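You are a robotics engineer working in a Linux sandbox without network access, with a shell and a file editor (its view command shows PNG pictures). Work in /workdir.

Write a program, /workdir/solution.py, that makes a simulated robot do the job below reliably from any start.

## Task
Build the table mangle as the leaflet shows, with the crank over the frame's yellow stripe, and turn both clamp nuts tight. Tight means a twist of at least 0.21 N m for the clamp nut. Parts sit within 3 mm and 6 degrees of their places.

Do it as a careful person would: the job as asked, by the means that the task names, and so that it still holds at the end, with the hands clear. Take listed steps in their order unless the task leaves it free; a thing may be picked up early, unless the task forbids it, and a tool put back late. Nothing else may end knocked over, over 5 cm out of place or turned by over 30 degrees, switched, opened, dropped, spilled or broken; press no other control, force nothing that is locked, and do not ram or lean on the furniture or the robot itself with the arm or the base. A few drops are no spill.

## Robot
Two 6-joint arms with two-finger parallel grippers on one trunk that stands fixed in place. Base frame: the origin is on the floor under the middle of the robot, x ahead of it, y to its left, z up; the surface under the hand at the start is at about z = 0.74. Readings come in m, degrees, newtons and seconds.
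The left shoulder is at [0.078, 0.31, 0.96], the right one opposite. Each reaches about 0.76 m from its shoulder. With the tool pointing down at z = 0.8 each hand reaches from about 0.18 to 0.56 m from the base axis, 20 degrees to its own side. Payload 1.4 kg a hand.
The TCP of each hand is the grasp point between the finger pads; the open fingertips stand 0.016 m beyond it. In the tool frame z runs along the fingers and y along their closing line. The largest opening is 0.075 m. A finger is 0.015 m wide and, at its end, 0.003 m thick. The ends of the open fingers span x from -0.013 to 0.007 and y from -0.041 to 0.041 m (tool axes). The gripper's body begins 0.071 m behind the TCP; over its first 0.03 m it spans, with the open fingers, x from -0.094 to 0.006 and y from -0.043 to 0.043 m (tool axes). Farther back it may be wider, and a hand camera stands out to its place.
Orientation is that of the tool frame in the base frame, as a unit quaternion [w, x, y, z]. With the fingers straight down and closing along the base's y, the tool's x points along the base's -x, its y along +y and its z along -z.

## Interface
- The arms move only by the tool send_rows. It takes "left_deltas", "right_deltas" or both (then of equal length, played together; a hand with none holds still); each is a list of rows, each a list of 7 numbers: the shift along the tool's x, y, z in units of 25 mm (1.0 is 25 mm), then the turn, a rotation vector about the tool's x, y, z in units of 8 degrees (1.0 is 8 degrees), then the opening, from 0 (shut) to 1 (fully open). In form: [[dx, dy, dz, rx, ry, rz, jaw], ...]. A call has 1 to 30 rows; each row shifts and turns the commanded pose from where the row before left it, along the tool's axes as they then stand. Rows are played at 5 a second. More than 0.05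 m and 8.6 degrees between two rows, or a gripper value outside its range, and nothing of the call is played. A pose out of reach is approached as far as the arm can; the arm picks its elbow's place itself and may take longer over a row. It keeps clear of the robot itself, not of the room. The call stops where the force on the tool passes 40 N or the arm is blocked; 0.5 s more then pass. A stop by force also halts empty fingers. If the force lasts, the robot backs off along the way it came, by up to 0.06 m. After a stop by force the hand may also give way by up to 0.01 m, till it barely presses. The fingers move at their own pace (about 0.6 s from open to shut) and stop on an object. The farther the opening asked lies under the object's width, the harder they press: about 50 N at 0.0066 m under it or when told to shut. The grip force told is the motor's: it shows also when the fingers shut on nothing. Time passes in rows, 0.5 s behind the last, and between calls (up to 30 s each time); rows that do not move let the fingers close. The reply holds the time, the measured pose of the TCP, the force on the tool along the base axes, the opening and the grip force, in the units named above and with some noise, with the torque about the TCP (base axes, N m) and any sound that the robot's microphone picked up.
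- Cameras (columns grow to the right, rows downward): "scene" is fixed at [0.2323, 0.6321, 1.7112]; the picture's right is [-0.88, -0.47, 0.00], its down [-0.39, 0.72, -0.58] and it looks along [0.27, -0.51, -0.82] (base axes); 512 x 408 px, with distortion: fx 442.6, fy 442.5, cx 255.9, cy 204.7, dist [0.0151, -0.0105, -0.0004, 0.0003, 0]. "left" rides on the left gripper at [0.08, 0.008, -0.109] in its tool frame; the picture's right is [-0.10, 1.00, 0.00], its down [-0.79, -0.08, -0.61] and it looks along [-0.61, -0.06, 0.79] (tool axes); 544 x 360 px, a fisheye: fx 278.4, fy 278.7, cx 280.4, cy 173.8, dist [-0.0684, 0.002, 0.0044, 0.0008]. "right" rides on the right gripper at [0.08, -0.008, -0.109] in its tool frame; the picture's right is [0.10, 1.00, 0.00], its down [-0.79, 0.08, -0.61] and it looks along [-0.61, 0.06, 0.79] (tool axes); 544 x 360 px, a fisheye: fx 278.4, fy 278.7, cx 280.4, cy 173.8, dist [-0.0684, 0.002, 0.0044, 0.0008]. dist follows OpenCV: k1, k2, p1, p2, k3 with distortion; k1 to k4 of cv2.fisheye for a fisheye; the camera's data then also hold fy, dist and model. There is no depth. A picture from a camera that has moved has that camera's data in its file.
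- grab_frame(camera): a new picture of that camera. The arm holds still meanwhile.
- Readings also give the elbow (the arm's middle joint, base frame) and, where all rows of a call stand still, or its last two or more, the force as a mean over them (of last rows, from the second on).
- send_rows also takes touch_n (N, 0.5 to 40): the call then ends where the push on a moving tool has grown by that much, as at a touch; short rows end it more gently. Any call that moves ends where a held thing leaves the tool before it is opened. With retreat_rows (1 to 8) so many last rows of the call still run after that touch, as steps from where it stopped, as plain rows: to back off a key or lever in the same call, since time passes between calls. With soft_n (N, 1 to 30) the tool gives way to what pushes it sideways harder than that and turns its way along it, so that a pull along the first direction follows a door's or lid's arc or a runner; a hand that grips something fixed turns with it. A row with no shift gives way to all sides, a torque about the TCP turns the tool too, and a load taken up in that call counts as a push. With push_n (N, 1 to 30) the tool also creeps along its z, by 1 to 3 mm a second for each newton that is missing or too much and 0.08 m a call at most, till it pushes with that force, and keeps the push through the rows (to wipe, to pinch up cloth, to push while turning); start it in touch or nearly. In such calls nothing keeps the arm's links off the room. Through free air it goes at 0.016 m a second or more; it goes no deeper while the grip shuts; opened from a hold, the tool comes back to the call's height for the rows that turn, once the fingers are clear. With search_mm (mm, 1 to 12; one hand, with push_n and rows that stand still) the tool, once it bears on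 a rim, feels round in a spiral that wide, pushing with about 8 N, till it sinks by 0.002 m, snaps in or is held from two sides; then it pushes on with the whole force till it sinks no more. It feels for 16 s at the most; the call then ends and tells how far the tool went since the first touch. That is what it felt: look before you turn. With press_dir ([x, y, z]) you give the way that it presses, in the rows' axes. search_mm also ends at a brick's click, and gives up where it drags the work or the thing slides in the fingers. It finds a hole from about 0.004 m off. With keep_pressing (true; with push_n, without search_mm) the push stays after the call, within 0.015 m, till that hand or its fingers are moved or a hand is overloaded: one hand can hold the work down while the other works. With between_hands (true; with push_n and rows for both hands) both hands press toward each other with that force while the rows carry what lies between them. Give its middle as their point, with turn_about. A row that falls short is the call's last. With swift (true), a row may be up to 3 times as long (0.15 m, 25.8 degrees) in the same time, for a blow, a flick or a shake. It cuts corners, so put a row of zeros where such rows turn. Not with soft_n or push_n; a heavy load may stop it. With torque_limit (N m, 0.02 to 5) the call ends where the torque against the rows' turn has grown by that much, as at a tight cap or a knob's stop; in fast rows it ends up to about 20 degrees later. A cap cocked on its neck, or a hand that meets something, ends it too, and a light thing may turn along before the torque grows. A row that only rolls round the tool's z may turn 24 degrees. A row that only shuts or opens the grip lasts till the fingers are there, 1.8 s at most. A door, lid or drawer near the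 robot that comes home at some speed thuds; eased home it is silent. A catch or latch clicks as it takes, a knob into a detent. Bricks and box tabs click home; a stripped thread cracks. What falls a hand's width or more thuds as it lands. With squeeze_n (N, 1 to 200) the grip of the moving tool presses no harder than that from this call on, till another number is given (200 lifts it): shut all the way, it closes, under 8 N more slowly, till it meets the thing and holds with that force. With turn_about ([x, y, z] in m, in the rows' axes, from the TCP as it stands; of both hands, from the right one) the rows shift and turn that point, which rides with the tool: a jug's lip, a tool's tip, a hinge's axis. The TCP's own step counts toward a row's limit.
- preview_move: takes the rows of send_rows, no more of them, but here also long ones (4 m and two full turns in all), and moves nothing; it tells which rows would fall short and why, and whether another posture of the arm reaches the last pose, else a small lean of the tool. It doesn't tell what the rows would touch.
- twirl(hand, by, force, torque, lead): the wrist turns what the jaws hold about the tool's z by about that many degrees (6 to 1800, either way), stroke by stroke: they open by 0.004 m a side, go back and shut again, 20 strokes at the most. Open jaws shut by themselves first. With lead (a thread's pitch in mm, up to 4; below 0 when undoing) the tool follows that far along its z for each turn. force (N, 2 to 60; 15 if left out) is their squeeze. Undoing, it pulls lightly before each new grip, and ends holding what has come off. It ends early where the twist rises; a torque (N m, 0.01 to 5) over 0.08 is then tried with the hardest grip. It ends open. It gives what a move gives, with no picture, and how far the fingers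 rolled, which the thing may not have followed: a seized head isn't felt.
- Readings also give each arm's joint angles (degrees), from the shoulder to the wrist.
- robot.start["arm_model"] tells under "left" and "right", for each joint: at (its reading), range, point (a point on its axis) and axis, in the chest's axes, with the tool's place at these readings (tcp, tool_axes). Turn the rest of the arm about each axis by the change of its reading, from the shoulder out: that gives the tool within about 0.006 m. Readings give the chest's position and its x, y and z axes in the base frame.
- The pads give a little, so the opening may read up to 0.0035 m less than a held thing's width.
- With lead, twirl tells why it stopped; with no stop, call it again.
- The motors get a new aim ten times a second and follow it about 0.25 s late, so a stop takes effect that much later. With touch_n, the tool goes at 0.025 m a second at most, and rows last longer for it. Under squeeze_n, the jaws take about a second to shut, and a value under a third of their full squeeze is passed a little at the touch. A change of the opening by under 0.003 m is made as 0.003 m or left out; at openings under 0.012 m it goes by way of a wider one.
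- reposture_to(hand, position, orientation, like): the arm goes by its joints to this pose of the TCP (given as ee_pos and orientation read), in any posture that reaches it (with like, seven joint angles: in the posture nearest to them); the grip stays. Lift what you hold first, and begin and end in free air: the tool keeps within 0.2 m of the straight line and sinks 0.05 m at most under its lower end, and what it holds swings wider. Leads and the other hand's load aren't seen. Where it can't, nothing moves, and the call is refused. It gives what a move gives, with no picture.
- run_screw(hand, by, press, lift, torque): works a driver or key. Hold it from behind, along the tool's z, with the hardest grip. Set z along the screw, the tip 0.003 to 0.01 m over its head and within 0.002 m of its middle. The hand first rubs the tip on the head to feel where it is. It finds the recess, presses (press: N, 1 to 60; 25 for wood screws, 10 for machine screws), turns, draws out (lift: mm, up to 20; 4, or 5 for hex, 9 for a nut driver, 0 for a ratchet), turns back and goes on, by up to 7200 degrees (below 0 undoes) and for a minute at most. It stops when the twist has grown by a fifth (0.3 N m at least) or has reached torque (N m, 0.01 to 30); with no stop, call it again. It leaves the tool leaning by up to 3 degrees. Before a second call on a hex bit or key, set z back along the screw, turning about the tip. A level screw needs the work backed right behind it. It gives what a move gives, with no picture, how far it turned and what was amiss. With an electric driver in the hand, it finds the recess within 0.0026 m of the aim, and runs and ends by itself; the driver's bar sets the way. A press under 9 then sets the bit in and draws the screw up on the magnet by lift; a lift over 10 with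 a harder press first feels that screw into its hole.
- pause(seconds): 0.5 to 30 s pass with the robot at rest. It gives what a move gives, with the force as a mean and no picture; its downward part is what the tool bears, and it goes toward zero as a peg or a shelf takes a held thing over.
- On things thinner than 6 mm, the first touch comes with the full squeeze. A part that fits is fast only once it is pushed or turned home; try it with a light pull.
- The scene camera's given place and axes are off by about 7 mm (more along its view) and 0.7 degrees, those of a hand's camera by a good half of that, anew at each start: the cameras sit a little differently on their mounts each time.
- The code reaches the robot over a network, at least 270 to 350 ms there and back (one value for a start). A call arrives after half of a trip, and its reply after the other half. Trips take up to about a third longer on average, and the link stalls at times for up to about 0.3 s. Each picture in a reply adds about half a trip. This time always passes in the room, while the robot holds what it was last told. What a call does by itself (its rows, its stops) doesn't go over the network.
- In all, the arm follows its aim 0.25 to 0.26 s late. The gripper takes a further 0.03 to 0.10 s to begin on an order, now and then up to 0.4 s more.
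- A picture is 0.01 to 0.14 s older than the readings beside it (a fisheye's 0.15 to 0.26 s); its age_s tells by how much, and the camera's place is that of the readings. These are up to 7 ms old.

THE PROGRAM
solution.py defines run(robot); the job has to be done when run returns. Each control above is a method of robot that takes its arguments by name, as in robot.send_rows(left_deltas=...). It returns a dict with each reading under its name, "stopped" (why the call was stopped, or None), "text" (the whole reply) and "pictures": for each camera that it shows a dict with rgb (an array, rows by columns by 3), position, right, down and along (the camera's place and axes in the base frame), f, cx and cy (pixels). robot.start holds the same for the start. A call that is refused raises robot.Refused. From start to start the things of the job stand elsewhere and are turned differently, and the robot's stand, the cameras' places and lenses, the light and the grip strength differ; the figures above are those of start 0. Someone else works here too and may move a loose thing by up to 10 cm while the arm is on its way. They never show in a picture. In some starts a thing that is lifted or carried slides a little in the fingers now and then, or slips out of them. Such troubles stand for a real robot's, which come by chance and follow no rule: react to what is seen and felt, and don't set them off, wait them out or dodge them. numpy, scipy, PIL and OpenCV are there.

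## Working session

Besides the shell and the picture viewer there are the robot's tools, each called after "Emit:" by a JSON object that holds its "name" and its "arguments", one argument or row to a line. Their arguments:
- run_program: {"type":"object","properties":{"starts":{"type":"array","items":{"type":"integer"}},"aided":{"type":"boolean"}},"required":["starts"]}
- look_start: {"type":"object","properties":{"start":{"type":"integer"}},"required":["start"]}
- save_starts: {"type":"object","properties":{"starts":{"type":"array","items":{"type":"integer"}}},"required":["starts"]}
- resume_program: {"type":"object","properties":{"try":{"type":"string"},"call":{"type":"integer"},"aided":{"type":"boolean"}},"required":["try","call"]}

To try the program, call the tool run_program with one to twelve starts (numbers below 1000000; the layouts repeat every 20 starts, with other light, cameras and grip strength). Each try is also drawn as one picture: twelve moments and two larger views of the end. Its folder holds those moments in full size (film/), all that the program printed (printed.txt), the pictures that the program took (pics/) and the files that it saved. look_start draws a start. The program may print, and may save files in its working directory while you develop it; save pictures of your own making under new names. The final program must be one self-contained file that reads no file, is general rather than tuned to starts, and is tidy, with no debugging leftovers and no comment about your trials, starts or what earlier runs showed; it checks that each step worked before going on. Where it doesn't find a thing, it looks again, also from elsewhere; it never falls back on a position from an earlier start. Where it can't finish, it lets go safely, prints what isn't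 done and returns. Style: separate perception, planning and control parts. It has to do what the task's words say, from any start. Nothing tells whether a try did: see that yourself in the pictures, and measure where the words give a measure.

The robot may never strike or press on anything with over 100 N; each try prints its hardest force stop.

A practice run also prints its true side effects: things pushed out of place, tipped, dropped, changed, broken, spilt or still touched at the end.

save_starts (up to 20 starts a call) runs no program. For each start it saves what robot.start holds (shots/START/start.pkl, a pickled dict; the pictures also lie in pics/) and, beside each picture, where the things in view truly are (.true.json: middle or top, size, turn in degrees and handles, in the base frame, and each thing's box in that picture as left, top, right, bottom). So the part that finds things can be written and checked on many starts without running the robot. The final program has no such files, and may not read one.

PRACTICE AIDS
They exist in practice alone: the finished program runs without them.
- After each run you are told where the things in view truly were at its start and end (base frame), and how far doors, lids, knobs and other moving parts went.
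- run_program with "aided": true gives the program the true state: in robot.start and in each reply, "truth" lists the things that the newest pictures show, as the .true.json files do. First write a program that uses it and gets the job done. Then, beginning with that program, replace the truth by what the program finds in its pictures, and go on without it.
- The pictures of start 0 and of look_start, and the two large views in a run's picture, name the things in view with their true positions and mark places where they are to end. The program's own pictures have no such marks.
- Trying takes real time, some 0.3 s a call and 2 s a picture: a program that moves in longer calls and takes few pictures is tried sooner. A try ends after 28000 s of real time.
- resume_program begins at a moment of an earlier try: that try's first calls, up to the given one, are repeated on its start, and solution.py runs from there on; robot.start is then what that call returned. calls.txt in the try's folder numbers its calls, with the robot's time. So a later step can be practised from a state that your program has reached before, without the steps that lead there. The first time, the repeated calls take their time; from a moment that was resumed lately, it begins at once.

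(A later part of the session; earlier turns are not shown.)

```bash
cd /workdir; cat src/e_vision.py src/f_belief.py src/g1_ground.py src/g2_sight.py
```

```text
# ======================================================================================
# Perception: pictures, and fitting shapes to their edges
# ======================================================================================

TONE_AXES = np.array([[0.22, 0.22, 0.22], [1.3, -1.3, 0.0], [0.5, 0.5, -1.0]], "f4")


def tones(rgb):
    """Log brightness and two log colour ratios, so that shade hardly counts."""
    return np.log(np.asarray(rgb, "f4") + 14) @ TONE_AXES.T


PAINT_TONES = tones(list(PAINTS.values()))


class Picture:
    """A picture, its lens, and the pose T of its camera as far as that is known."""

    def __init__(self, data):
        self.rgb = np.asarray(data["rgb"], "f4")
        self.focus = np.array([data["f"], data.get("fy", data["f"])])
        self.centre = np.array([data["cx"], data["cy"]])
        self.dist = np.asarray(data.get("dist", np.zeros(5)), float)
        self.fisheye = data.get("model") == "fisheye"
        axes = np.c_[data["right"], data["down"], data["along"]]
        self.T = pose(Rotation.from_matrix(axes).as_matrix(), data["position"])
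        self.size = np.array(self.rgb.shape[1::-1])
        self.tone = tones(cv2.GaussianBlur(self.rgb, (0, 0), 0.7))
        self.own = []
        self.slope_maps = {}

    def project(self, X):
        """Pixels of points given in the camera's frame."""
        k = self.dist
        if self.fisheye:
            r = np.maximum(np.hypot(X[..., 0], X[..., 1]), 1e-9)
            t = np.minimum(np.arctan2(r, X[..., 2]), 1.6)
            s = t * t
            flat = X[..., :2] * (t * (1 + s * (k[0] + s * (k[1] + s * (k[2] + s * k[3])))) / r)[..., None]
        else:
            flat = X[..., :2] / np.maximum(X[..., 2:], 1e-3)
            x, y = flat[..., 0], flat[..., 1]
            s = np.minimum(x * x + y * y, 1.5)
            lean = np.stack([2 * k[2] * x * y + k[3] * (s + 2 * x * x),
                             k[2] * (s + 2 * y * y) + 2 * k[3] * x * y], -1)
            flat = flat * (1 + s * (k[0] + s * (k[1] + s * k[4])))[..., None] + lean
        return flat * self.focus + self.centre

    def rays(self, pixels):
        """Unit rays through pixels, in the camera's frame."""
        flat = (np.asarray(pixels, float) - self.centre) / self.focus
        guess = flat
        for _ in range(4):
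            if self.fisheye:
                t = np.linalg.norm(guess, axis=-1, keepdims=True)
                ray = np.concatenate([guess * np.sinc(t / np.pi), np.cos(t)], -1)
            else:
                ray = unit(np.concatenate([guess, np.ones_like(guess[..., :1])], -1))
            guess = guess + flat - (self.project(ray) - self.centre) / self.focus
        return ray

    def inside(self, pixels, margin=3):
        within = np.all((pixels > margin) & (pixels < self.size - 1 - margin), -1)
        if self.fisheye:
            within &= np.linalg.norm(pixels - self.centre, axis=-1) < 0.96 * self.focus[0] - margin
        return within

    def slopes(self, blur):
        """Slopes of tone along the rows and the columns, scaled so that blur doesn't lessen them."""
        if blur not in self.slope_maps:
            soft = cv2.GaussianBlur(self.tone, (0, 0), blur)
            self.slope_maps[blur] = [cv2.Sobel(soft, -1, dx, 1 - dx) * blur / 10 for dx in (1, 0)]
        return self.slope_maps[blur]

    @staticmethod
    def sample(image, pixels):
        return cv2.remap(image, pixels.astype("f4"), None, cv2.INTER_LINEAR,
                         borderMode=cv2.BORDER_REPLICATE)


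def cast(things, rays):
    """Inverse depth, paint and normal that rays meet among things (shape, pose in the camera)."""
    nearness = np.zeros(len(rays))
    paint, normal = np.full(len(rays), PAINT["table"]), np.zeros((len(rays), 3))
    for shape, T in things:
        middle = apply(T, shape.middle)
        reach = np.sqrt(max(middle @ middle - shape.radius ** 2, 0))
        near = np.flatnonzero(rays @ middle > (reach if reach else -1))
        if len(near):
            w, p, n = shape.cast(inv(T)[:3, 3], rays[near] @ T[:3, :3])
            closer = w > nearness[near]
            at = near[closer]
            nearness[at], paint[at], normal[at] = w[closer], p[closer], n[closer] @ T[:3, :3].T
    return nearness, paint, normal


class Outline:
    """The points on a shape's edges that a picture should show, and what lies on either side."""

    def __init__(self, picture, shape, T, others, every=3.0):
        X = apply(T, shape.points)
        facing = [np.sum((n @ T[:3, :3].T) * X, 1) < 0 for n in (shape.left, shape.right)]
        shows = np.where(shape.rounded, facing[0] ^ facing[1], facing[0] | facing[1])
        index = np.flatnonzero(shows & shape.sharp)
        pixels = picture.project(X[index])
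        step = picture.project(X[index] + shape.steps[index] @ T[:3, :3].T) - pixels
        length = np.linalg.norm(step, axis=1)
        run = np.floor(np.cumsum(np.minimum(length, every)) / every)
        keep = (np.diff(run, prepend=-1) > 0) & picture.inside(pixels)
        index, pixels = index[keep], pixels[keep]
        across = unit(step[keep])[:, ::-1] * [1, -1]
        depth = np.linalg.norm(X[index], axis=1)
        rays = np.vstack([unit(X[index]), picture.rays(np.vstack([pixels - across, pixels + across]))])
        near, paint, normal = (np.split(a, 3) for a in cast([(shape, T), *others], rays))
        same = paint[1] == paint[2]
        flush = same & (np.sum(normal[1] * normal[2], 1) > 0.9)
        dark = (paint[1] >= PAINT["finger"]) & (paint[2] >= PAINT["finger"])
        keep = (near[0] * (depth - 0.6 * MM) < 1) & ~flush & ~dark
        for other in (o for o in others if any(o is own for own in picture.own)):
            for side in (-4, 4):
                keep &= cast([other], picture.rays(pixels + side * across))[0] * depth < 1
        self.points, self.pixels = shape.points[index[keep]], pixels[keep]
        self.across, self.crease = across[keep], same[keep]
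        self.scale = picture.focus[0] * MM / depth[keep]
        self.outward = np.clip((near[1] - near[2]) * depth * 40, -1, 1)[keep]
        self.paints = np.c_[paint[1], paint[2]][keep]
        self.change = PAINT_TONES[self.paints[:, 1]] - PAINT_TONES[self.paints[:, 0]]
        self.weight = np.where(self.crease, 0.3, 1.0)

    def __len__(self):
        return len(self.points)

    def strength(self, slope):
        """How much (0 to 1) slopes of tone, an array per point, look like the expected edges."""
        size = np.linalg.norm(self.change, axis=1)
        agreed = np.maximum(np.einsum("nkc,nc->nk", slope, unit(self.change)), 0)
        plain = np.linalg.norm(slope, axis=2)
        trust = np.clip(size / 0.25, 0, 0.85)[:, None]
        value = trust * agreed + (1 - trust) * plain
        return value ** 2 / (value ** 2 + (0.015 + 0.05 * np.minimum(size, 0.8))[:, None] ** 2), value

    def measure(self, picture, reach):
        """Offsets (px) and strengths of the likely edges across each point."""
        offsets = np.arange(-reach - 1, reach + 1.01, 0.5)
        line = self.pixels[:, None] + offsets[:, None] * self.across[:, None]
        side = self.across[:, None, ::-1] * [1, -1]
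        colour = sum(picture.sample(picture.rgb, line + k * side) for k in (-1.2, 0, 1.2)) / 3
        slope = gaussian_filter1d(colour, 1.3, axis=1, order=1, mode="nearest") * 2
        level = gaussian_filter1d(colour, 5.0, axis=1, mode="nearest") + 14
        strength, value = self.strength((slope / level) @ TONE_AXES.T)
        before, here, after = value[:, :-2], value[:, 1:-1], value[:, 2:]
        peak = (here > before) & (here >= after) & picture.inside(line[:, 1:-1], 1)
        fine = 0.25 * (before - after) / np.minimum(before - 2 * here + after, -1e-9)
        rank = np.argsort(-np.where(peak, here, -1), axis=1)[:, :5]
        self.offsets = np.take_along_axis(offsets[1:-1] + np.clip(fine, -0.25, 0.25), rank, 1)
        self.found = np.take_along_axis(strength[:, 1:-1] * peak, rank, 1)

    def match(self, picture, T, slack):
        """Misses (px) and weights of the best edge at each point, with the shape at T."""
        moved = np.sum((picture.project(apply(T, self.points)) - self.pixels) * self.across, 1)
        miss = self.offsets - moved[:, None]
        fit = self.found / (1 + (miss / np.hypot(slack, 0.25 * self.scale)[:, None]) ** 2) ** 2
        best = fit.argmax(1)[:, None]
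        return np.take_along_axis(miss, best, 1)[:, 0], np.take_along_axis(fit, best, 1)[:, 0]

    def flow(self, picture, T):
        """How each point's pixel moves with a small motion of the shape: n x 2 x 6."""
        X = apply(T, self.points)
        by_shift = np.stack([picture.project(X + 1e-5 * axis) - picture.project(X)
                             for axis in T[:3, :3].T], -1) / 1e-5
        return np.concatenate([by_shift, np.cross(self.points[:, None], by_shift)], -1)

    def rate(self, picture, T, motions, blur):
        """How well the picture bears out each of many small motions of the shape."""
        turned = Rotation.from_rotvec(motions[:, 3:]).as_matrix()
        shifted = Rotation.from_rotvec(motions[:, 3:] / 2).apply(motions[:, :3])
        X = apply(T, np.tensordot(self.points, turned, (1, 2)) + shifted).astype("f4")
        pixels = picture.project(X)
        slope = sum(picture.sample(image, pixels) * self.across[:, k, None, None].astype("f4")
                    for k, image in enumerate(picture.slopes(blur)))
        strength = np.where(picture.inside(pixels), self.strength(slope)[0], 0.15)
        return self.weight @ strength / self.weight.sum()


def rough_fit(picture, shape, T, cov, others):
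    """Searches the poses that the covariance allows, from coarse to fine."""
    root = np.linalg.cholesky(cov + 1e-12 * np.eye(6))
    random = np.random.default_rng(0)
    outline = Outline(picture, shape, T, others, every=max(2.5, min(12, 12 * shape.radius / T[2, 3])))
    if len(outline) < 8:
        return np.zeros(6)
    flow = outline.flow(picture, T) @ root
    sizes, axes = np.linalg.eigh(np.einsum("nai,naj->ij", flow, flow) / len(flow))
    sizes = np.sqrt(np.maximum(sizes, 1e-9))
    best, width = np.zeros((1, 6)), 1.3 * sizes
    while width.max() > 1.5:
        blur = next((b for b in (1.2, 2.5) if np.prod(np.maximum(2 * width / b, 1)) < 1500), 5.0)
        count = int(np.clip(6 * np.prod(np.maximum(2 * width / blur, 1)), 100, 2000))
        tries = best[random.integers(len(best), size=count)]
        tries = np.vstack([best, tries + random.normal(size=(count, 6)) * width / sizes * (width > 0.7)])
        rating = outline.rate(picture, T, tries @ (root @ axes).T, blur) - 0.004 * np.sum(tries ** 2, 1)
        best = tries[np.argsort(-rating)[:6]]
        width = np.minimum(width, min(width.max() / 2, 1.2 * blur))
    return root @ axes @ best[0]


class Fit:
    """A shape fitted to a picture: its pose T in the camera, the share `score` of its edges that
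    are borne out, and the curvature and slope of their likelihood over small motions."""

    def __init__(self, picture, shape, T, cov, others):
        stiffness = np.linalg.inv(cov + 1e-12 * np.eye(6))
        self.motion = rough_fit(picture, shape, T, cov, others)
        self.score = self.count = self.surprise = 0
        for reach, slack in ((6, 2.5), (4, 1.4), (3, 0.9)):
            self.T = T @ screw(self.motion)
            outline = Outline(picture, shape, self.T, others, every=2.5)
            if len(outline) < 10:
                self.score = 0
                return
            outline.measure(picture, reach)
            J = np.einsum("na,nai->ni", outline.across, outline.flow(picture, self.T))
            for _ in range(4):
                miss, weight = outline.match(picture, self.T, slack)
                self.score = weight @ outline.weight / outline.weight.sum()
                self.weigh(np.c_[J, outline.outward, outline.outward * outline.scale], miss,
                           weight * outline.weight / (0.25 + 0.25 * outline.scale ** 2))
                self.motion += np.linalg.solve(self.curvature + stiffness, self.slope - stiffness @ self.motion)
                before, self.T = self.T, T @ screw(self.motion)
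        self.T, self.outline, self.count = before, outline, outline.weight.sum()
        self.surprise = np.sqrt(self.motion @ stiffness @ self.motion)

    def weigh(self, J, miss, weight):
        """Sums up the edges; the outline may be a little swollen or shrunk, in pixels and in truth."""
        H, g = J.T @ (J * weight[:, None]), J.T @ (weight * miss)
        share = H[:6, 6:] @ np.linalg.inv(H[6:, 6:] + np.eye(2) / 0.2 ** 2)
        self.curvature, self.slope = H[:6, :6] - share @ H[6:, :6], g[:6] - share @ g[6:]


# ======================================================================================
# Perception: one Kalman filter over the arms' errors and the poses of all things
# ======================================================================================

class Belief:
    """The joint covariance of its members, each of which has six unknowns."""

    SIZE = 6 * 28

    def __init__(self):
        self.cov = np.zeros((self.SIZE, self.SIZE))
        self.members = []

    def enrol(self, member, cov):
        at = slice(6 * len(self.members), 6 * len(self.members) + 6)
        self.members.append(member)
        self.cov[at, at] = cov
        return at

    def rewrite(self, at, J, noise):
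        """The unknowns `at` become J times all unknowns, plus noise."""
        rows = J @ self.cov
        self.cov[at], self.cov[:, at] = rows, rows.T
        self.cov[at, at] = rows @ J.T + noise

    def learn(self, camera, thing, fit):
        """Takes in a fit of the thing in a picture of that camera."""
        damp = np.linalg.inv(np.eye(6) + fit.curvature @ spread(0.15, 0.07))
        H, g, total = damp @ fit.curvature, damp @ fit.slope, np.zeros(self.SIZE)
        for _ in range(3):
            T, J = thing.seen_from(camera)
            gain = self.cov @ J.T @ np.linalg.inv(np.eye(6) + H @ J @ self.cov @ J.T)
            step = gain @ (g - H @ (unscrew(inv(fit.T) @ T) - J @ total)) - total
            total += step
            for member in self.members:
                member.nudge(step[member.at])
        self.cov -= gain @ H @ J @ self.cov
        self.cov = (self.cov + self.cov.T) / 2


class Joints:
    """An arm's joint readings q, and the offsets by which the true angles differ from them."""

    def __init__(self, belief, side):
        self.side, self.q, self.offsets = side, JOINT_REST.copy(), np.zeros(6)
        self.at = belief.enrol(self, np.diag(np.radians([1.2, 0.8, 0.9, 4, 2, 3]) ** 2))
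        self.stand = Body(belief, None, np.eye(4), np.zeros((6, 6)))
        # Over the middle of the work the readings are right in place, though not in turn.
        middle = pose(DOWN, (0.4, 0.3 * SIDES[side], 0.95))
        J, A = np.zeros((6, Belief.SIZE)), adjoint(pose(None, middle[:3, 3]))
        J[:3, self.at] = -joint_twists(side, inverse(side, middle), middle[:3, 3])[:3]
        belief.rewrite(self.stand.at, J, A @ spread(np.array([5, 3, 3]), np.array([0.3, 0.8, 0.1])) @ A.T)

    def nudge(self, x):
        self.offsets += np.degrees(x)

    def pose(self, q=None):
        return self.stand.T @ forward(self.side, (self.q if q is None else q) + self.offsets)

    def sway(self):
        J = self.stand.sway()
        J[:, self.at] = adjoint(self.stand.T) @ joint_twists(self.side, self.q + self.offsets)
        return J


class Body:
    """Something with an uncertain pose T on its parent (None for the robot's base)."""

    def __init__(self, belief, parent, T, cov):
        self.belief, self.parent, self.T = belief, parent, T
        self.at = belief.enrol(self, cov)

    def nudge(self, x):
        self.T = self.T @ screw(x)

    def pose(self):
        return self.parent.pose() @ self.T if self.parent else self.T

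    def sway(self):
        """How the body moves in the base frame with each unknown."""
        J = self.parent.sway() if self.parent else np.zeros((6, Belief.SIZE))
        J[:, self.at] = adjoint(self.pose())
        return J

    def seen_from(self, other):
        """The pose in the other's frame, and how it moves (in own axes) with each unknown."""
        T = self.pose()
        return inv(other.pose()) @ T, adjoint(inv(T)) @ (self.sway() - other.sway())

    def doubt(self, other):
        J = self.seen_from(other)[1]
        return J @ self.belief.cov @ J.T

    def put(self, parent, T, cov):
        """Forgets what was known: the body is at about T on this parent."""
        self.parent, self.T = parent, T
        self.belief.rewrite(self.at, np.zeros((6, Belief.SIZE)), cov)

    def hand_over(self, parent, noise, keep=np.eye(6)):
        """The body stays where it is but rides on a new parent; `keep` picks what is still known."""
        self.T, J = self.seen_from(parent)
        self.parent = parent
        self.belief.rewrite(self.at, keep @ J, noise)

    def loosen(self, noise):
        self.belief.cov[self.at, self.at] += noise


class Rig:
    """Where one hand and its camera truly are, given the arm's readings."""

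    PLAY = spread(1.0, 0.2)

    def __init__(self, belief, side, reading):
        self.side = side
        self.joints = Joints(belief, side)
        self.hand = Body(belief, self.joints, np.eye(4), self.PLAY)
        self.mount = inv(self.tool_reading(reading)) @ Picture(reading["pictures"][side]).T
        self.camera = Body(belief, self.hand, self.mount, spread(np.array([2.5, 2.5, 4.5]), 0.3))
        self.read(reading)

    def tool_reading(self, reading):
        w, *xyz = reading[self.side + "_orientation"]
        return pose(Rotation.from_quat([*xyz, w]).as_matrix(), reading[self.side + "_ee_pos"])

    def read(self, reading):
        self.opening = reading[self.side + "_finger_gap"]
        self.follow(self.tool_reading(reading))

    def follow(self, T):
        """Takes the tool's pose as read. The play of the links changes as the arm moves."""
        distance, angle = gap(forward(self.side, self.joints.q), T)
        q = inverse(self.side, T)
        self.joints.q = self.joints.q if q is None else q
        if distance > 0.5 * MM or angle > 0.3:
            keep = math.exp(-(distance + 2 * MM * angle + 3 * MM) / 0.2)
            J = np.zeros((6, Belief.SIZE))
            J[:, self.hand.at] = keep * np.eye(6)
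            self.hand.T = screw(keep * unscrew(self.hand.T))
            self.hand.belief.rewrite(self.hand.at, J, (1 - keep ** 2) * self.PLAY)

    def tool_at(self, q):
        return self.joints.pose(q) @ self.hand.T

    def joints_for(self, T):
        """The readings at which the tool truly is at T, or None."""
        q = inverse(self.side, inv(self.joints.stand.T) @ T @ inv(self.hand.T))
        return None if q is None else q - self.joints.offsets

    @property
    def shape(self):
        return hand_shape(self.side, round(self.opening / MM * 2) / 2)[0]


class Thing(Body):
    """A thing of the job. It rides on the base, on a hand, or on the frame once it is fitted."""

    def __init__(self, belief, kind, T, cov):
        super().__init__(belief, None, T, cov)
        self.kind, self.seat, self.lost, self.tight = kind, None, False, False

    @property
    def body(self):
        return self.kind.shape, self.pose()


def lying(kind, T, millimetres, degrees):
    """The covariance of a thing's pose where it lies on something level."""
    tilt = 0.3 * degrees if kind is BAR else 0.02 if kind is FRAME else 0.3
    cov = spread(np.array([millimetres, millimetres, 0.1 if kind is FRAME else 0.4 if kind.small else 1.5]),
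                 np.array([tilt, tilt, degrees]))
    if kind is CRANK_ROLLER:
        cov[3:, 3:] += np.outer(T[:3, 0], T[:3, 0]) * np.radians(degrees) ** 2
    return in_own_axes(kind, T[:3, :3].T, cov)


def in_own_axes(kind, R, cov):
    """Turns a covariance by R, and leaves out a turn that doesn't show."""
    A = adjoint(pose(R))
    if kind.spin is not None and kind is not CRANK_ROLLER:
        A[3 + kind.spin] = 0
    return A @ cov @ A.T


# ======================================================================================
# Perception: a map of the table, and finding things on it
# ======================================================================================

class Ground:
    """Maps, in cells on the plane of the table, of where the table is and where tall things stand."""

    CELL, CORNER, CELLS = 0.004, np.array([0.1, -0.9]), (225, 450)

    def __init__(self, table, tall):
        self.table = table
        self.tall_distance = self.distances(~tall)

    @classmethod
    def distances(cls, free):
        return cv2.distanceTransform(free.astype("u1"), cv2.DIST_L2, 5) * cls.CELL

    @classmethod
    def lookup(cls, image, points):
        cells = np.clip(((points[..., :2] - cls.CORNER) / cls.CELL).astype(int), 0, np.array(cls.CELLS) - 1)
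        return image[cells[..., 0], cells[..., 1]]

    @classmethod
    def footprint(cls, bodies):
        taken = np.zeros(cls.CELLS, "u1")
        for shape, T in bodies:
            for solid in shape.solids:
                cells = (apply(T, solid.points)[:, :2] - cls.CORNER) / cls.CELL
                cv2.fillConvexPoly(taken, cv2.convexHull(cells[:, ::-1].astype("i4")), 1)
        return taken > 0

    def spare(self, bodies):
        """How far each cell is from the bodies and from the end of the bare table."""
        return self.distances(self.table & ~self.footprint(bodies))

    def from_tall(self, points):
        return self.lookup(self.tall_distance, points[points[:, 2] < TABLE + 0.3]).min(initial=1.0)


# ======================================================================================
# Perception: keeping track of the things
# ======================================================================================

class Sight:
    """Takes pictures and keeps the belief about the arms and the things up to date."""

    def __init__(self, robot, belief, rigs):
        self.robot, self.belief, self.rigs = robot, belief, rigs
        self.things, self.frame = [], None
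        self.ground = Ground(np.ones(Ground.CELLS, bool), np.zeros(Ground.CELLS, bool))

    def add(self, kind, T, cov):
        self.things.append(Thing(self.belief, kind, T, cov))
        return self.things[-1]

    def missing(self):
        """The kind of each thing of the job whose place isn't known."""
        known = [thing.kind for thing in self.things if not thing.lost]
        return [kind for kind in (FRAME, *STEPS) for _ in range(max(len(kind.seats), 1) - known.count(kind))]

    def look(self, rig, fingers=False):
        picture = Picture(self.robot.grab_frame(camera=rig.side)["pictures"][rig.side])
        picture.rig, picture.reading = rig, picture.T @ inv(rig.mount)
        picture.hands = {each: (each.shape, each.joints.q) for each in self.rigs}
        return self.place(picture, fingers)

    def place(self, picture, fingers=False):
        """Works out where a hand's picture was taken from, by the frame where that is in view."""
        rig, hand = picture.rig, picture.hands[picture.rig][0]
        rig.follow(picture.reading)
        if fingers:
            fit = Fit(picture, hand, inv(rig.camera.T), rig.hand.doubt(rig.camera), [])
            if fit.score > 0.45:
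                self.belief.learn(rig.camera, rig.hand, fit)
        picture.own = [(hand, inv(rig.camera.T))]
        if self.frame:
            self.spot(picture, self.frame, lying(FRAME, self.frame.T, 10, 4))
        picture.T = rig.camera.pose()
        return picture

    def others(self, picture, thing):
        """What else the picture shows, with poses in its camera."""
        C = inv(picture.rig.camera.pose())
        hands = [(shape, C @ rig.tool_at(q)) for rig, (shape, q) in picture.hands.items() if rig is not picture.rig]
        return picture.own + hands + [(other.kind.shape, C @ other.pose())
                                      for other in self.things if other is not thing and not other.lost]

    def spot(self, picture, thing, wider=None):
        """Fits a thing where it is believed to be, and learns from that. Returns whether it is there.

        If the view is good but the fit is not, the thing may have shifted by the covariance `wider`."""
        camera, others = picture.rig.camera, self.others(picture, thing)
        T, doubt = thing.seen_from(camera)[0], thing.doubt(camera)
        fit = Fit(picture, thing.kind.shape, T, doubt, others)
        least, plenty = (50, 200) if thing is self.frame else (12, 12)
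        good_view = np.sum(Outline(picture, thing.kind.shape, T, others).scale < 4) >= plenty
        if wider is not None and good_view and (fit.score < 0.55 or fit.surprise > 3.5):
            shifted = Fit(picture, thing.kind.shape, T, doubt + wider, others)
            needed = max(0.38, fit.score + 0.1 - 0.03 * max(fit.surprise - 1, 0))
            if shifted.count >= plenty and shifted.score > needed and shifted.surprise < 4:
                thing.loosen(wider)
                fit = shifted
        seen = fit.count >= least and fit.surprise < 5.5 and fit.score > (0.25 if fit.surprise < 3 else 0.35)
        if seen:
            self.belief.learn(camera, thing, fit)
        return seen
```

```bash
cd /workdir; cat src/h_planning.py
```

```text
# ======================================================================================
# Planning: free room and paths
# ======================================================================================

def separation(a, A, b, B, most):
    """A lower bound of the distance between two shapes at their poses, up to `most`."""
    T = inv(B) @ A
    middle = apply(T, a.middle)
    if np.linalg.norm(middle - np.clip(middle, b.low, b.high)) > a.radius + most:
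        return most
    return min(b.distance(apply(T, a.probes), most), a.distance(apply(inv(T), b.probes), most))


def hand_bodies(side, H, opening):
    return [(shape, H) for shape in hand_shape(side, round(opening / MM))]


def arm_bodies(rig, q, opening):
    return hand_bodies(rig.side, rig.tool_at(q), opening) + [(FOREARM_SHAPE, links(rig.side, q)[2])]


class Room:
    """What is in the way: shapes at their poses, the table, and tall things of unknown shape."""

    def __init__(self, ground, obstacles):
        self.ground, self.obstacles = ground, list(obstacles)

    def plus(self, obstacles):
        return Room(self.ground, self.obstacles + list(obstacles))

    def clearance(self, movers, most, need=-1.0):
        """The least distance from the movers to anything; the search ends below `need`."""
        for shape, T in movers:
            points = apply(T, shape.corners)
            most = min(most, points[:, 2].min() - TABLE + 3 * MM, self.ground.from_tall(points))
            if shape is not FOREARM_SHAPE:
                most = separation(shape, T, TRUNK_SHAPE, np.eye(4), most)
            for other, place in self.obstacles:
                if most < need:
                    return most
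                most = separation(shape, T, other, place, max(most, 0)) if most > 0 else min(
                    most, separation(shape, T, other, place, 0))
        return most


FREE = 0.02
Path = collections.namedtuple("Path", "out across into spare")


def way_out(rig, q, clearance):
    """The roomiest straight line from q into free air: its joint angles and least clearance."""
    H, at_first = rig.tool_at(q), clearance(q, FREE + 2 * MM, -1)
    if at_first > FREE + MM:
        return [q], FREE
    behind, inward = unit((H[:3, 0] - H[:3, 2]) * [1, 1, 0]), unit((arm_base(rig.side) - H[:3, 3]) * [1, 1, 0])
    best, least = (math.inf, None, None), min(at_first - MM, 4 * MM)
    for direction in (UP, -H[:3, 2], behind, behind + UP, 0.3 * inward + UP, inward + UP, UP - 0.3 * inward,
                      0.4 * UP + H[:3, 1], 0.4 * UP - H[:3, 1]):
        qs, spares = [q], [at_first]
        while len(qs) < 26 and spares[-1] >= least:
            qs.append(rig.joints_for(shift(*0.008 * len(qs) * unit(direction)) @ H))
            cost = np.sum(1 / (np.maximum(spares, 0) + 3 * MM) ** 2)
            if joint_room(qs[-1]) < 2 or cost > best[0]:
                break
            spares.append(clearance(qs[-1], FREE + 2 * MM, least))
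            if spares[-1] > FREE + MM:
                best = (cost, qs, min(spares))
                break
    return best[1:]


def way_across(rig, start, goal, clearance):
    """Joint angles that join two poses in free air, by way of raised poses where need be."""
    def length(a, b):
        return np.linalg.norm((a - b) * [8, 8, 8, 4, 4, 3]) * MM

    def passable(a, b):
        shares = np.linspace(0, 1, int(length(a, b) / 0.015) + 3)[1:-1]
        return all(clearance(a + share * (b - a), FREE, FREE - 2 * MM) >= FREE - 2 * MM
                   for share in shares[np.argsort(np.arange(len(shares)) % 5, kind="stable")])

    random, nodes, known = np.random.default_rng(0), [start, goal], {}
    for batch in (0, 16, 30, 60, 100):
        for _ in range(batch):
            share = np.clip(random.uniform(-0.3, 1.3), 0, 1)
            T = forward(rig.side, start + share * (goal - start) + random.normal(size=6) * [5, 0, 0, 0, 4, 8] * batch / 30)
            inward = unit((arm_base(rig.side) - T[:3, 3]) * [1, 1, 0])
            lean = rot(np.cross(UP, inward) * random.uniform(0, 0.4) * random.integers(2))
            place = T[:3, 3] + inward * random.uniform(-0.02, 0.12) + UP * random.uniform(0, 1.08 - min(T[2, 3], 1.04))
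            q = inverse(rig.side, pose(lean @ T[:3, :3], place))
            if joint_room(q) > 4 and clearance(q, 1.3 * FREE, 1.2 * FREE) >= 1.2 * FREE:
                nodes.append(q)
        cost = np.array([[length(a, b) ** 1.1 + 0.03 if known.get((i, j), True) else 0
                          for j, b in enumerate(nodes)] for i, a in enumerate(nodes)])
        for _ in range(6 * len(nodes)):
            before = dijkstra(cost, indices=0, return_predecessors=True)[1]
            if before[1] < 0:
                break
            way = [1]
            while way[0] != 0:
                way.insert(0, before[way[0]])
            for i, j in zip(way, way[1:]):
                if (i, j) not in known:
                    known[i, j] = known[j, i] = passable(nodes[i], nodes[j])
                if not known[i, j]:
                    cost[i, j] = cost[j, i] = 0
                    break
            else:
                return [nodes[i] for i in way]
    return None


def plan_path(rig, room, goal, opening, load=None):
    """A way from where the arm is to the goal, or None. load: a shape and its pose in the hand."""
    def clearance(q, most, need):
        movers = arm_bodies(rig, q, opening)
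        return room.clearance(movers + ([(load[0], movers[0][1] @ load[1])] if load else []), most, need)

    (out, _), (into, spare) = way_out(rig, rig.joints.q, clearance), way_out(rig, goal, clearance)
    across = out and into and way_across(rig, out[-1], into[-1], clearance)
    return across and Path(out[1:], across, into[-2::-1], spare)


def vantages(rig, shape, T, room):
    """Poses of the tool from which its camera sees much of a shape, the best first."""
    middle, points = apply(T, shape.middle), apply(T, shape.probes[::len(shape.probes) // 150 + 1])
    x, y, _ = middle - arm_base(rig.side)
    views = []
    for turn, tilt, distance in itertools.product((0, 35, -35, 70, -70), (-15, 5, 25, 45), (0.2, 0.27, 0.35, 0.45)):
        R = tool_axes(math.degrees(math.atan2(y, x)) + turn, tilt)
        eye = middle - distance * R @ ry(-18) @ UP
        H = pose(R, eye - R @ rig.mount[:3, 3])
        q = rig.joints_for(H)
        if joint_room(q) > 8 and room.clearance(arm_bodies(rig, q, rig.opening), 0.04, 0.04) >= 0.04:
            nearness = cast([(other, shift(*-eye) @ place) for other, place in room.obstacles], unit(points - eye))[0]
            seen = np.mean(nearness * (np.linalg.norm(points - eye, axis=1) - 2 * MM) < 1)
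            views.append((seen - distance - abs(turn) / 2000 - abs(tilt - 5) / 500, H))
    return [H for _, H in sorted(views, key=lambda view: -view[0])]


def stroke(rig, centre, tilt, room):
    """The longest clockwise turn of the tool round a nut, as a list of yaws."""
    def possible(yaw):
        qs = [rig.joints_for(hold_at(centre + rise * UP, tilt, yaw)) for rise in (0.01, 0, 0.03)]
        return (min(map(joint_room, qs)) > 7
                and room.clearance(arm_bodies(rig, qs[0], NUT.width + PLAY_TO_TAKE), 0.01, 0.008) >= 0.008)

    runs = itertools.groupby(np.arange(225, -225, -7.5), possible)
    return max((list(run) for reached, run in runs if reached), key=len, default=[])


# ======================================================================================
# Planning: which hand takes a part how, and where it is set down on the way
# ======================================================================================

PLAY_TO_TAKE, PLAY_TO_LEAVE = 16 * MM, 5 * MM
HOVER = 45 * MM
Transfer = collections.namedtuple("Transfer", "cost rig take leave site")


def upright(kind, T):
    """The pose of a thing with a roller's turn about its axis left out."""
    if kind.spin != 0:
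        return T
    across = unit(np.cross(UP, T[:3, 0]))
    return pose(np.c_[T[:3, 0], across, np.cross(T[:3, 0], across)], T[:3, 3])


@functools.cache
def variants(kind):
    """Turns that leave a part the same, each with a cost."""
    flips = range(0, 360, 15) if kind.spin == 2 else (0, 180) if kind.reversible else (0,)
    leans = (0, 12, -12, 25, -25) if kind.spin == 0 else (0,)
    return [(abs(lean) / 15, pose(rz(flip) @ rx(lean))) for flip in flips for lean in leans]


def hold_at(point, tilt, yaw=0.0):
    """The tool's pose with its fingertips at the height of the point and their pads over it."""
    pads = (5.5 * math.cos(math.radians(tilt)) + 7 * math.sin(math.radians(tilt))) * MM
    return pose(tool_axes(yaw, tilt), point + pads * UP) @ shift(MM, 0, -10 * MM)


@functools.cache
def holds(kind):
    """The tool's poses on a part, each with a cost."""
    return [(0.4 * rank, pose(rz(flip)) @ hold_at(np.array([slide * MM, 0, kind.tip]), tilt))
            for rank, (tilt, slide) in enumerate(kind.styles) for flip in ((0,) if kind.reversible else (0, 180))]


def strain(rig, poses):
    """A cost that grows as the poses come near the limits of the arm."""
    spare = math.inf
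    for H in poses:
        spare = min(spare, joint_room(rig.joints_for(H)))
        if spare < 7:
            return math.inf
    return (22 / spare) ** 2


class Site:
    """A pose of a part at which a hand comes down on it, or with it, from a height."""

    def __init__(self, kind, T, room, rise=HOVER, play=PLAY_TO_TAKE, need=3 * MM):
        self.kind, self.T, self.room = kind, T, room
        self.rise, self.play, self.need = rise, play, need
        self.known = {}

    def best(self, rig, hold):
        """The cost and the tool's pose of the best way for this arm with that hold."""
        if (rig, hold) not in self.known:
            self.known[rig, hold] = self.search(rig, holds(self.kind)[hold][1])
        return self.known[rig, hold]

    def search(self, rig, hold):
        best, ways = (math.inf, None), []
        if np.linalg.norm(self.T[:3, 3] - arm_base(rig.side)) > 0.8:
            return best
        for cost, turn in variants(self.kind):
            H = upright(self.kind, self.T) @ turn @ hold
            cost += strain(rig, [shift(z=self.rise) @ H, H])
            if cost < math.inf:
                ways.append((cost + (rig.joints_for(H)[5] / 120) ** 2, H))
        for cost, H in sorted(ways, key=lambda way: way[0]):
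            if cost < best[0]:
                movers = [body for height in np.linspace(0, self.rise, int(self.rise / 0.025) + 2)
                          for body in hand_bodies(rig.side, shift(z=height) @ H, self.kind.width + self.play)]
                movers.append((FOREARM_SHAPE, links(rig.side, rig.joints_for(H))[2]))
                spare = self.room.clearance(movers, self.need + 6 * MM, self.need) - self.need
                cost += 3 * (1 - spare / (6 * MM)) ** 2
                if spare >= 0 and cost < best[0]:
                    best = (cost, H)
        return best

    def rigs(self, rigs):
        return [rig for rig in rigs if any(self.best(rig, k)[1] is not None for k in range(len(holds(self.kind))))]


def seat_site(kind, frame, seat, room):
    rise = kind.entry - seat[2, 3] + 8 * MM
    return Site(kind, frame @ seat, room, rise, PLAY_TO_LEAVE, need=-7 * MM if kind is BOARD else -1.5 * MM)


def direct(rigs, source, target):
    """The best single transfer between two sites, or None."""
    best = None
    for (k, (cost, _)), rig in itertools.product(enumerate(holds(source.kind)), rigs):
        first, second = sorted((source, target), key=lambda site: -len(site.known))
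        if cost + first.best(rig, k)[0] < (best.cost if best else math.inf):
            cost += first.best(rig, k)[0] + second.best(rig, k)[0]
            if cost < (best.cost if best else math.inf):
                best = Transfer(cost, rig, source.best(rig, k)[1], target.best(rig, k)[1], target)
    return best


def free_spots(kind, room, keep_off=()):
    """Poses in which a part could lie on the table, clear of everything."""
    spare = room.ground.spare(room.obstacles + list(keep_off))
    places = np.mgrid[0.2:0.66:0.025, -0.65:0.66:0.025].reshape(2, -1).T
    yaws = (0,) if kind.spin == 2 else range(0, 180 if kind.reversible else 360, 45 if kind.small else 15)
    outline = kind.shape.probes[::max(1, len(kind.shape.probes) // 120)]
    spots = []
    for yaw in yaws:
        for roll in ((78, -78) if kind is CRANK_ROLLER else (0,)):
            points = places[:, None] + (outline @ (rz(yaw) @ rx(roll)).T)[:, :2]
            free = room.ground.lookup(spare, points).min(1) > (0.022 if kind.small else 0.018)
            spots += [pose(rz(yaw), (*place, TABLE + kind.level)) for place in places[free] if roll >= 0]
    return spots


def ranked(spots, givers, takers, near):
    """Spots in the order in which both sets of arms are likely to reach them with ease."""
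    def stretch(T, rigs):
        return min(abs(np.linalg.norm((T[:3, 3] - arm_base(rig.side))[:2]) - 0.34) for rig in rigs)

    random = np.random.default_rng(0)
    return sorted(spots, key=lambda T: stretch(T, givers) ** 2 + stretch(T, takers) ** 2
                  + 0.01 * np.linalg.norm(T[:3, 3] - near) + 0.002 * random.random())


def way_down(rig, kind, hold, room, near):
    """A transfer that leaves a part, held like this, on the table; or None."""
    ways = []
    for T in ranked(free_spots(kind, room), [rig], [rig], near)[:300]:
        site = Site(kind, T, room)
        cost, H = site.search(rig, hold)
        ways += [] if H is None else [Transfer(cost, rig, None, H, site)]
        if len(ways) >= 5:
            break
    return min(ways, key=lambda way: way.cost, default=None)


def by_way_of(rigs, source, targets, room, spots, patience=150):
    """The best two transfers by way of one of the spots, or None."""
    givers, takers = source.rigs(rigs), [rig for target in targets for rig in target.rigs(rigs)]
    ways = []
    if givers and takers:
        for T in ranked(spots, givers, takers, source.T[:3, 3])[:patience]:
            spot = Site(source.kind, T, room)
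            first = direct(givers, source, spot)
            ways += [[first, last] for last in (first and direct(takers, spot, t) for t in targets) if last]
            if len(ways) >= 8:
                break
    return min(ways, key=lambda way: way[0].cost + way[1].cost, default=None)


def plan_route(rigs, source, targets, later=None, keep_off=()):
    """Transfers that bring a part to one of the targets, or None.

    With `later`, the room as it will be by then, the last one starts from a spot off `keep_off`."""
    kind, room = source.kind, source.room
    ways = [] if later else [[way] for way in (direct(rigs, source, target) for target in targets) if way]
    best = min(ways, key=lambda way: way[0].cost, default=None)
    if best and best[0].cost < 12:
        return best
    later = later or room
    spots = free_spots(kind, later, keep_off)
    way = by_way_of(rigs, source, targets, later, spots)
    if way and (not best or way[0].cost + way[1].cost + 5 < best[0].cost):
        return way
    if best or not source.rigs(rigs):
        return best
    takers = [rig for target in targets for rig in target.rigs(rigs)]
    for T in ranked(free_spots(kind, room), source.rigs(rigs), takers or rigs, source.T[:3, 3])[:40]:
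        first = direct(rigs, source, Site(kind, T, room))
        way = first and by_way_of(rigs, first.site, targets, later, spots, patience=25)
        if way:
            return [first, *way]
    return None


# ======================================================================================
# Planning: sliding the frame to where both arms reach all of it
# ======================================================================================

Pull = collections.namedtuple("Pull", "grips poses")
FRAME_RIM = FRAME.shape.probes[FRAME.shape.probes[:, 2] < 6 * MM][::3]
CRANK_ROOM = Shape([box((133, 185), (-60, 60), (15, 140), "bulk")], spacing=8)
WING_PLAY = 42 * MM


def slide(start, end):
    distance, angle = gap(start, end)
    return [blend(start, end, share) for share in np.linspace(0, 1, int(distance / 0.02 + angle / 6) + 2)]


def awkwardness(F):
    """How hard the seats are to reach with the frame there; under 4 all are easy."""
    x, y = F[:2, 3]
    return (max(x - 0.41, 0) / 0.022) ** 2 + (y / 0.04) ** 2 + (wrap(heading(F) - 90, 180) / 9) ** 2


def wing_grips(rig, poses, room):
    """For each end of the frame the best grip on a wing that this arm can keep through the poses."""
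    grips = {}
    for (end, side), tilt in itertools.product(QUARTERS, (45, 35, 55)):
        G = hold_at(np.array([end * 110, side * 58, 62]) * MM, tilt, -90 * side)
        raised = [shift(z=HOVER) @ F @ G for F in (poses[0], poses[-1])]
        cost = strain(rig, raised + [F @ G for F in poses]) + abs(tilt - 45) / 20
        if cost < grips.get(end, (math.inf,))[0]:
            beyond = shift(*0.025 * unit((poses[-1] @ G - poses[0] @ G)[:3, 3])) @ poses[-1]
            movers = [body for F in (*poses[::2], beyond) for body in hand_bodies(rig.side, F @ G, WING_PLAY)]
            if room.clearance(movers, 0.011, 0.01) >= 0.01:
                grips[end] = (cost, G)
    return grips


def plan_pulls(rigs, F, room):
    """Pulls, by both hands or by one, that bring the frame to the best free place."""
    spare = room.ground.spare(room.obstacles)
    clear = Ground.distances(~Ground.footprint(room.obstacles))

    def fits(poses, need):
        rims = [apply(T, FRAME_RIM) for T in poses]
        need = min(need, Ground.lookup(spare, rims[0]).min())
        return all(Ground.lookup(spare, rim).min() >= need for rim in rims[1:])

    def rating(T):
        distance, angle = gap(F, T)
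        crowded = max(0, 0.03 - Ground.lookup(clear, apply(T, np.vstack([FRAME_RIM, CRANK_ROOM.probes]))).min())
        return awkwardness(T) + 8 * distance + angle / 40 + (crowded / 0.018) ** 2

    def two_handed(poses):
        left, right = (wing_grips(rig, poses, room) for rig in rigs)
        end = 1 if poses[-1][1, 0] > 0 else -1
        if end in left and -end in right:
            return Pull(dict(zip(rigs, (left[end][1], right[-end][1]))), poses)
        return None

    def pivots(start):
        """One hand on a wing turns the frame about its far foot."""
        for rig, angle in itertools.product(rigs, (45, -45, 25, -25, 12, -12)):
            for end, (_, G) in wing_grips(rig, [start], room).items():
                foot = shift(*-0.145 * unit(G[:2, 3]))
                poses = [start @ foot @ pose(rz(a)) @ inv(foot) for a in np.linspace(0, angle, 8)]
                if strain(rig, [shift(z=HOVER) @ T @ G for T in poses]) < math.inf and fits(poses, 0.012):
                    yield Pull({rig: G}, poses)

    square = 90 + 180 * round((heading(F) - 90) / 180)
    goals = [pose(rz(square + turn), (x, y, TABLE)) for x in np.arange(0.425, 0.6, 0.01)
             for y in np.arange(-0.15, 0.151, 0.015) for turn in (0, 7, -7, 14, -14)]
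    goals = sorted((T for T in goals if Ground.lookup(spare, apply(T, FRAME_RIM)).min() >= 0.012), key=rating)
    goals = [T for T in goals[:150] if rating(T) < rating(F) - 1]
    pulls = []
    while goals and len(pulls) < 4:
        start = pulls[-1].poses[-1] if pulls else F
        open_goals = (T for T in goals if rating(T) < rating(goals[0]) + 3 and fits(slide(start, T), 0.012))
        for goal in itertools.islice(open_goals, 4):
            pull = two_handed(slide(start, goal))
            if pull:
                return pulls + [pull]
        pull = min(pivots(start), default=None,
                   key=lambda pull: np.linalg.norm(apply(pull.poses[-1], FRAME_RIM) - apply(goals[0], FRAME_RIM)))
        if not pull:
            break
        pulls.append(pull)
    return pulls
```

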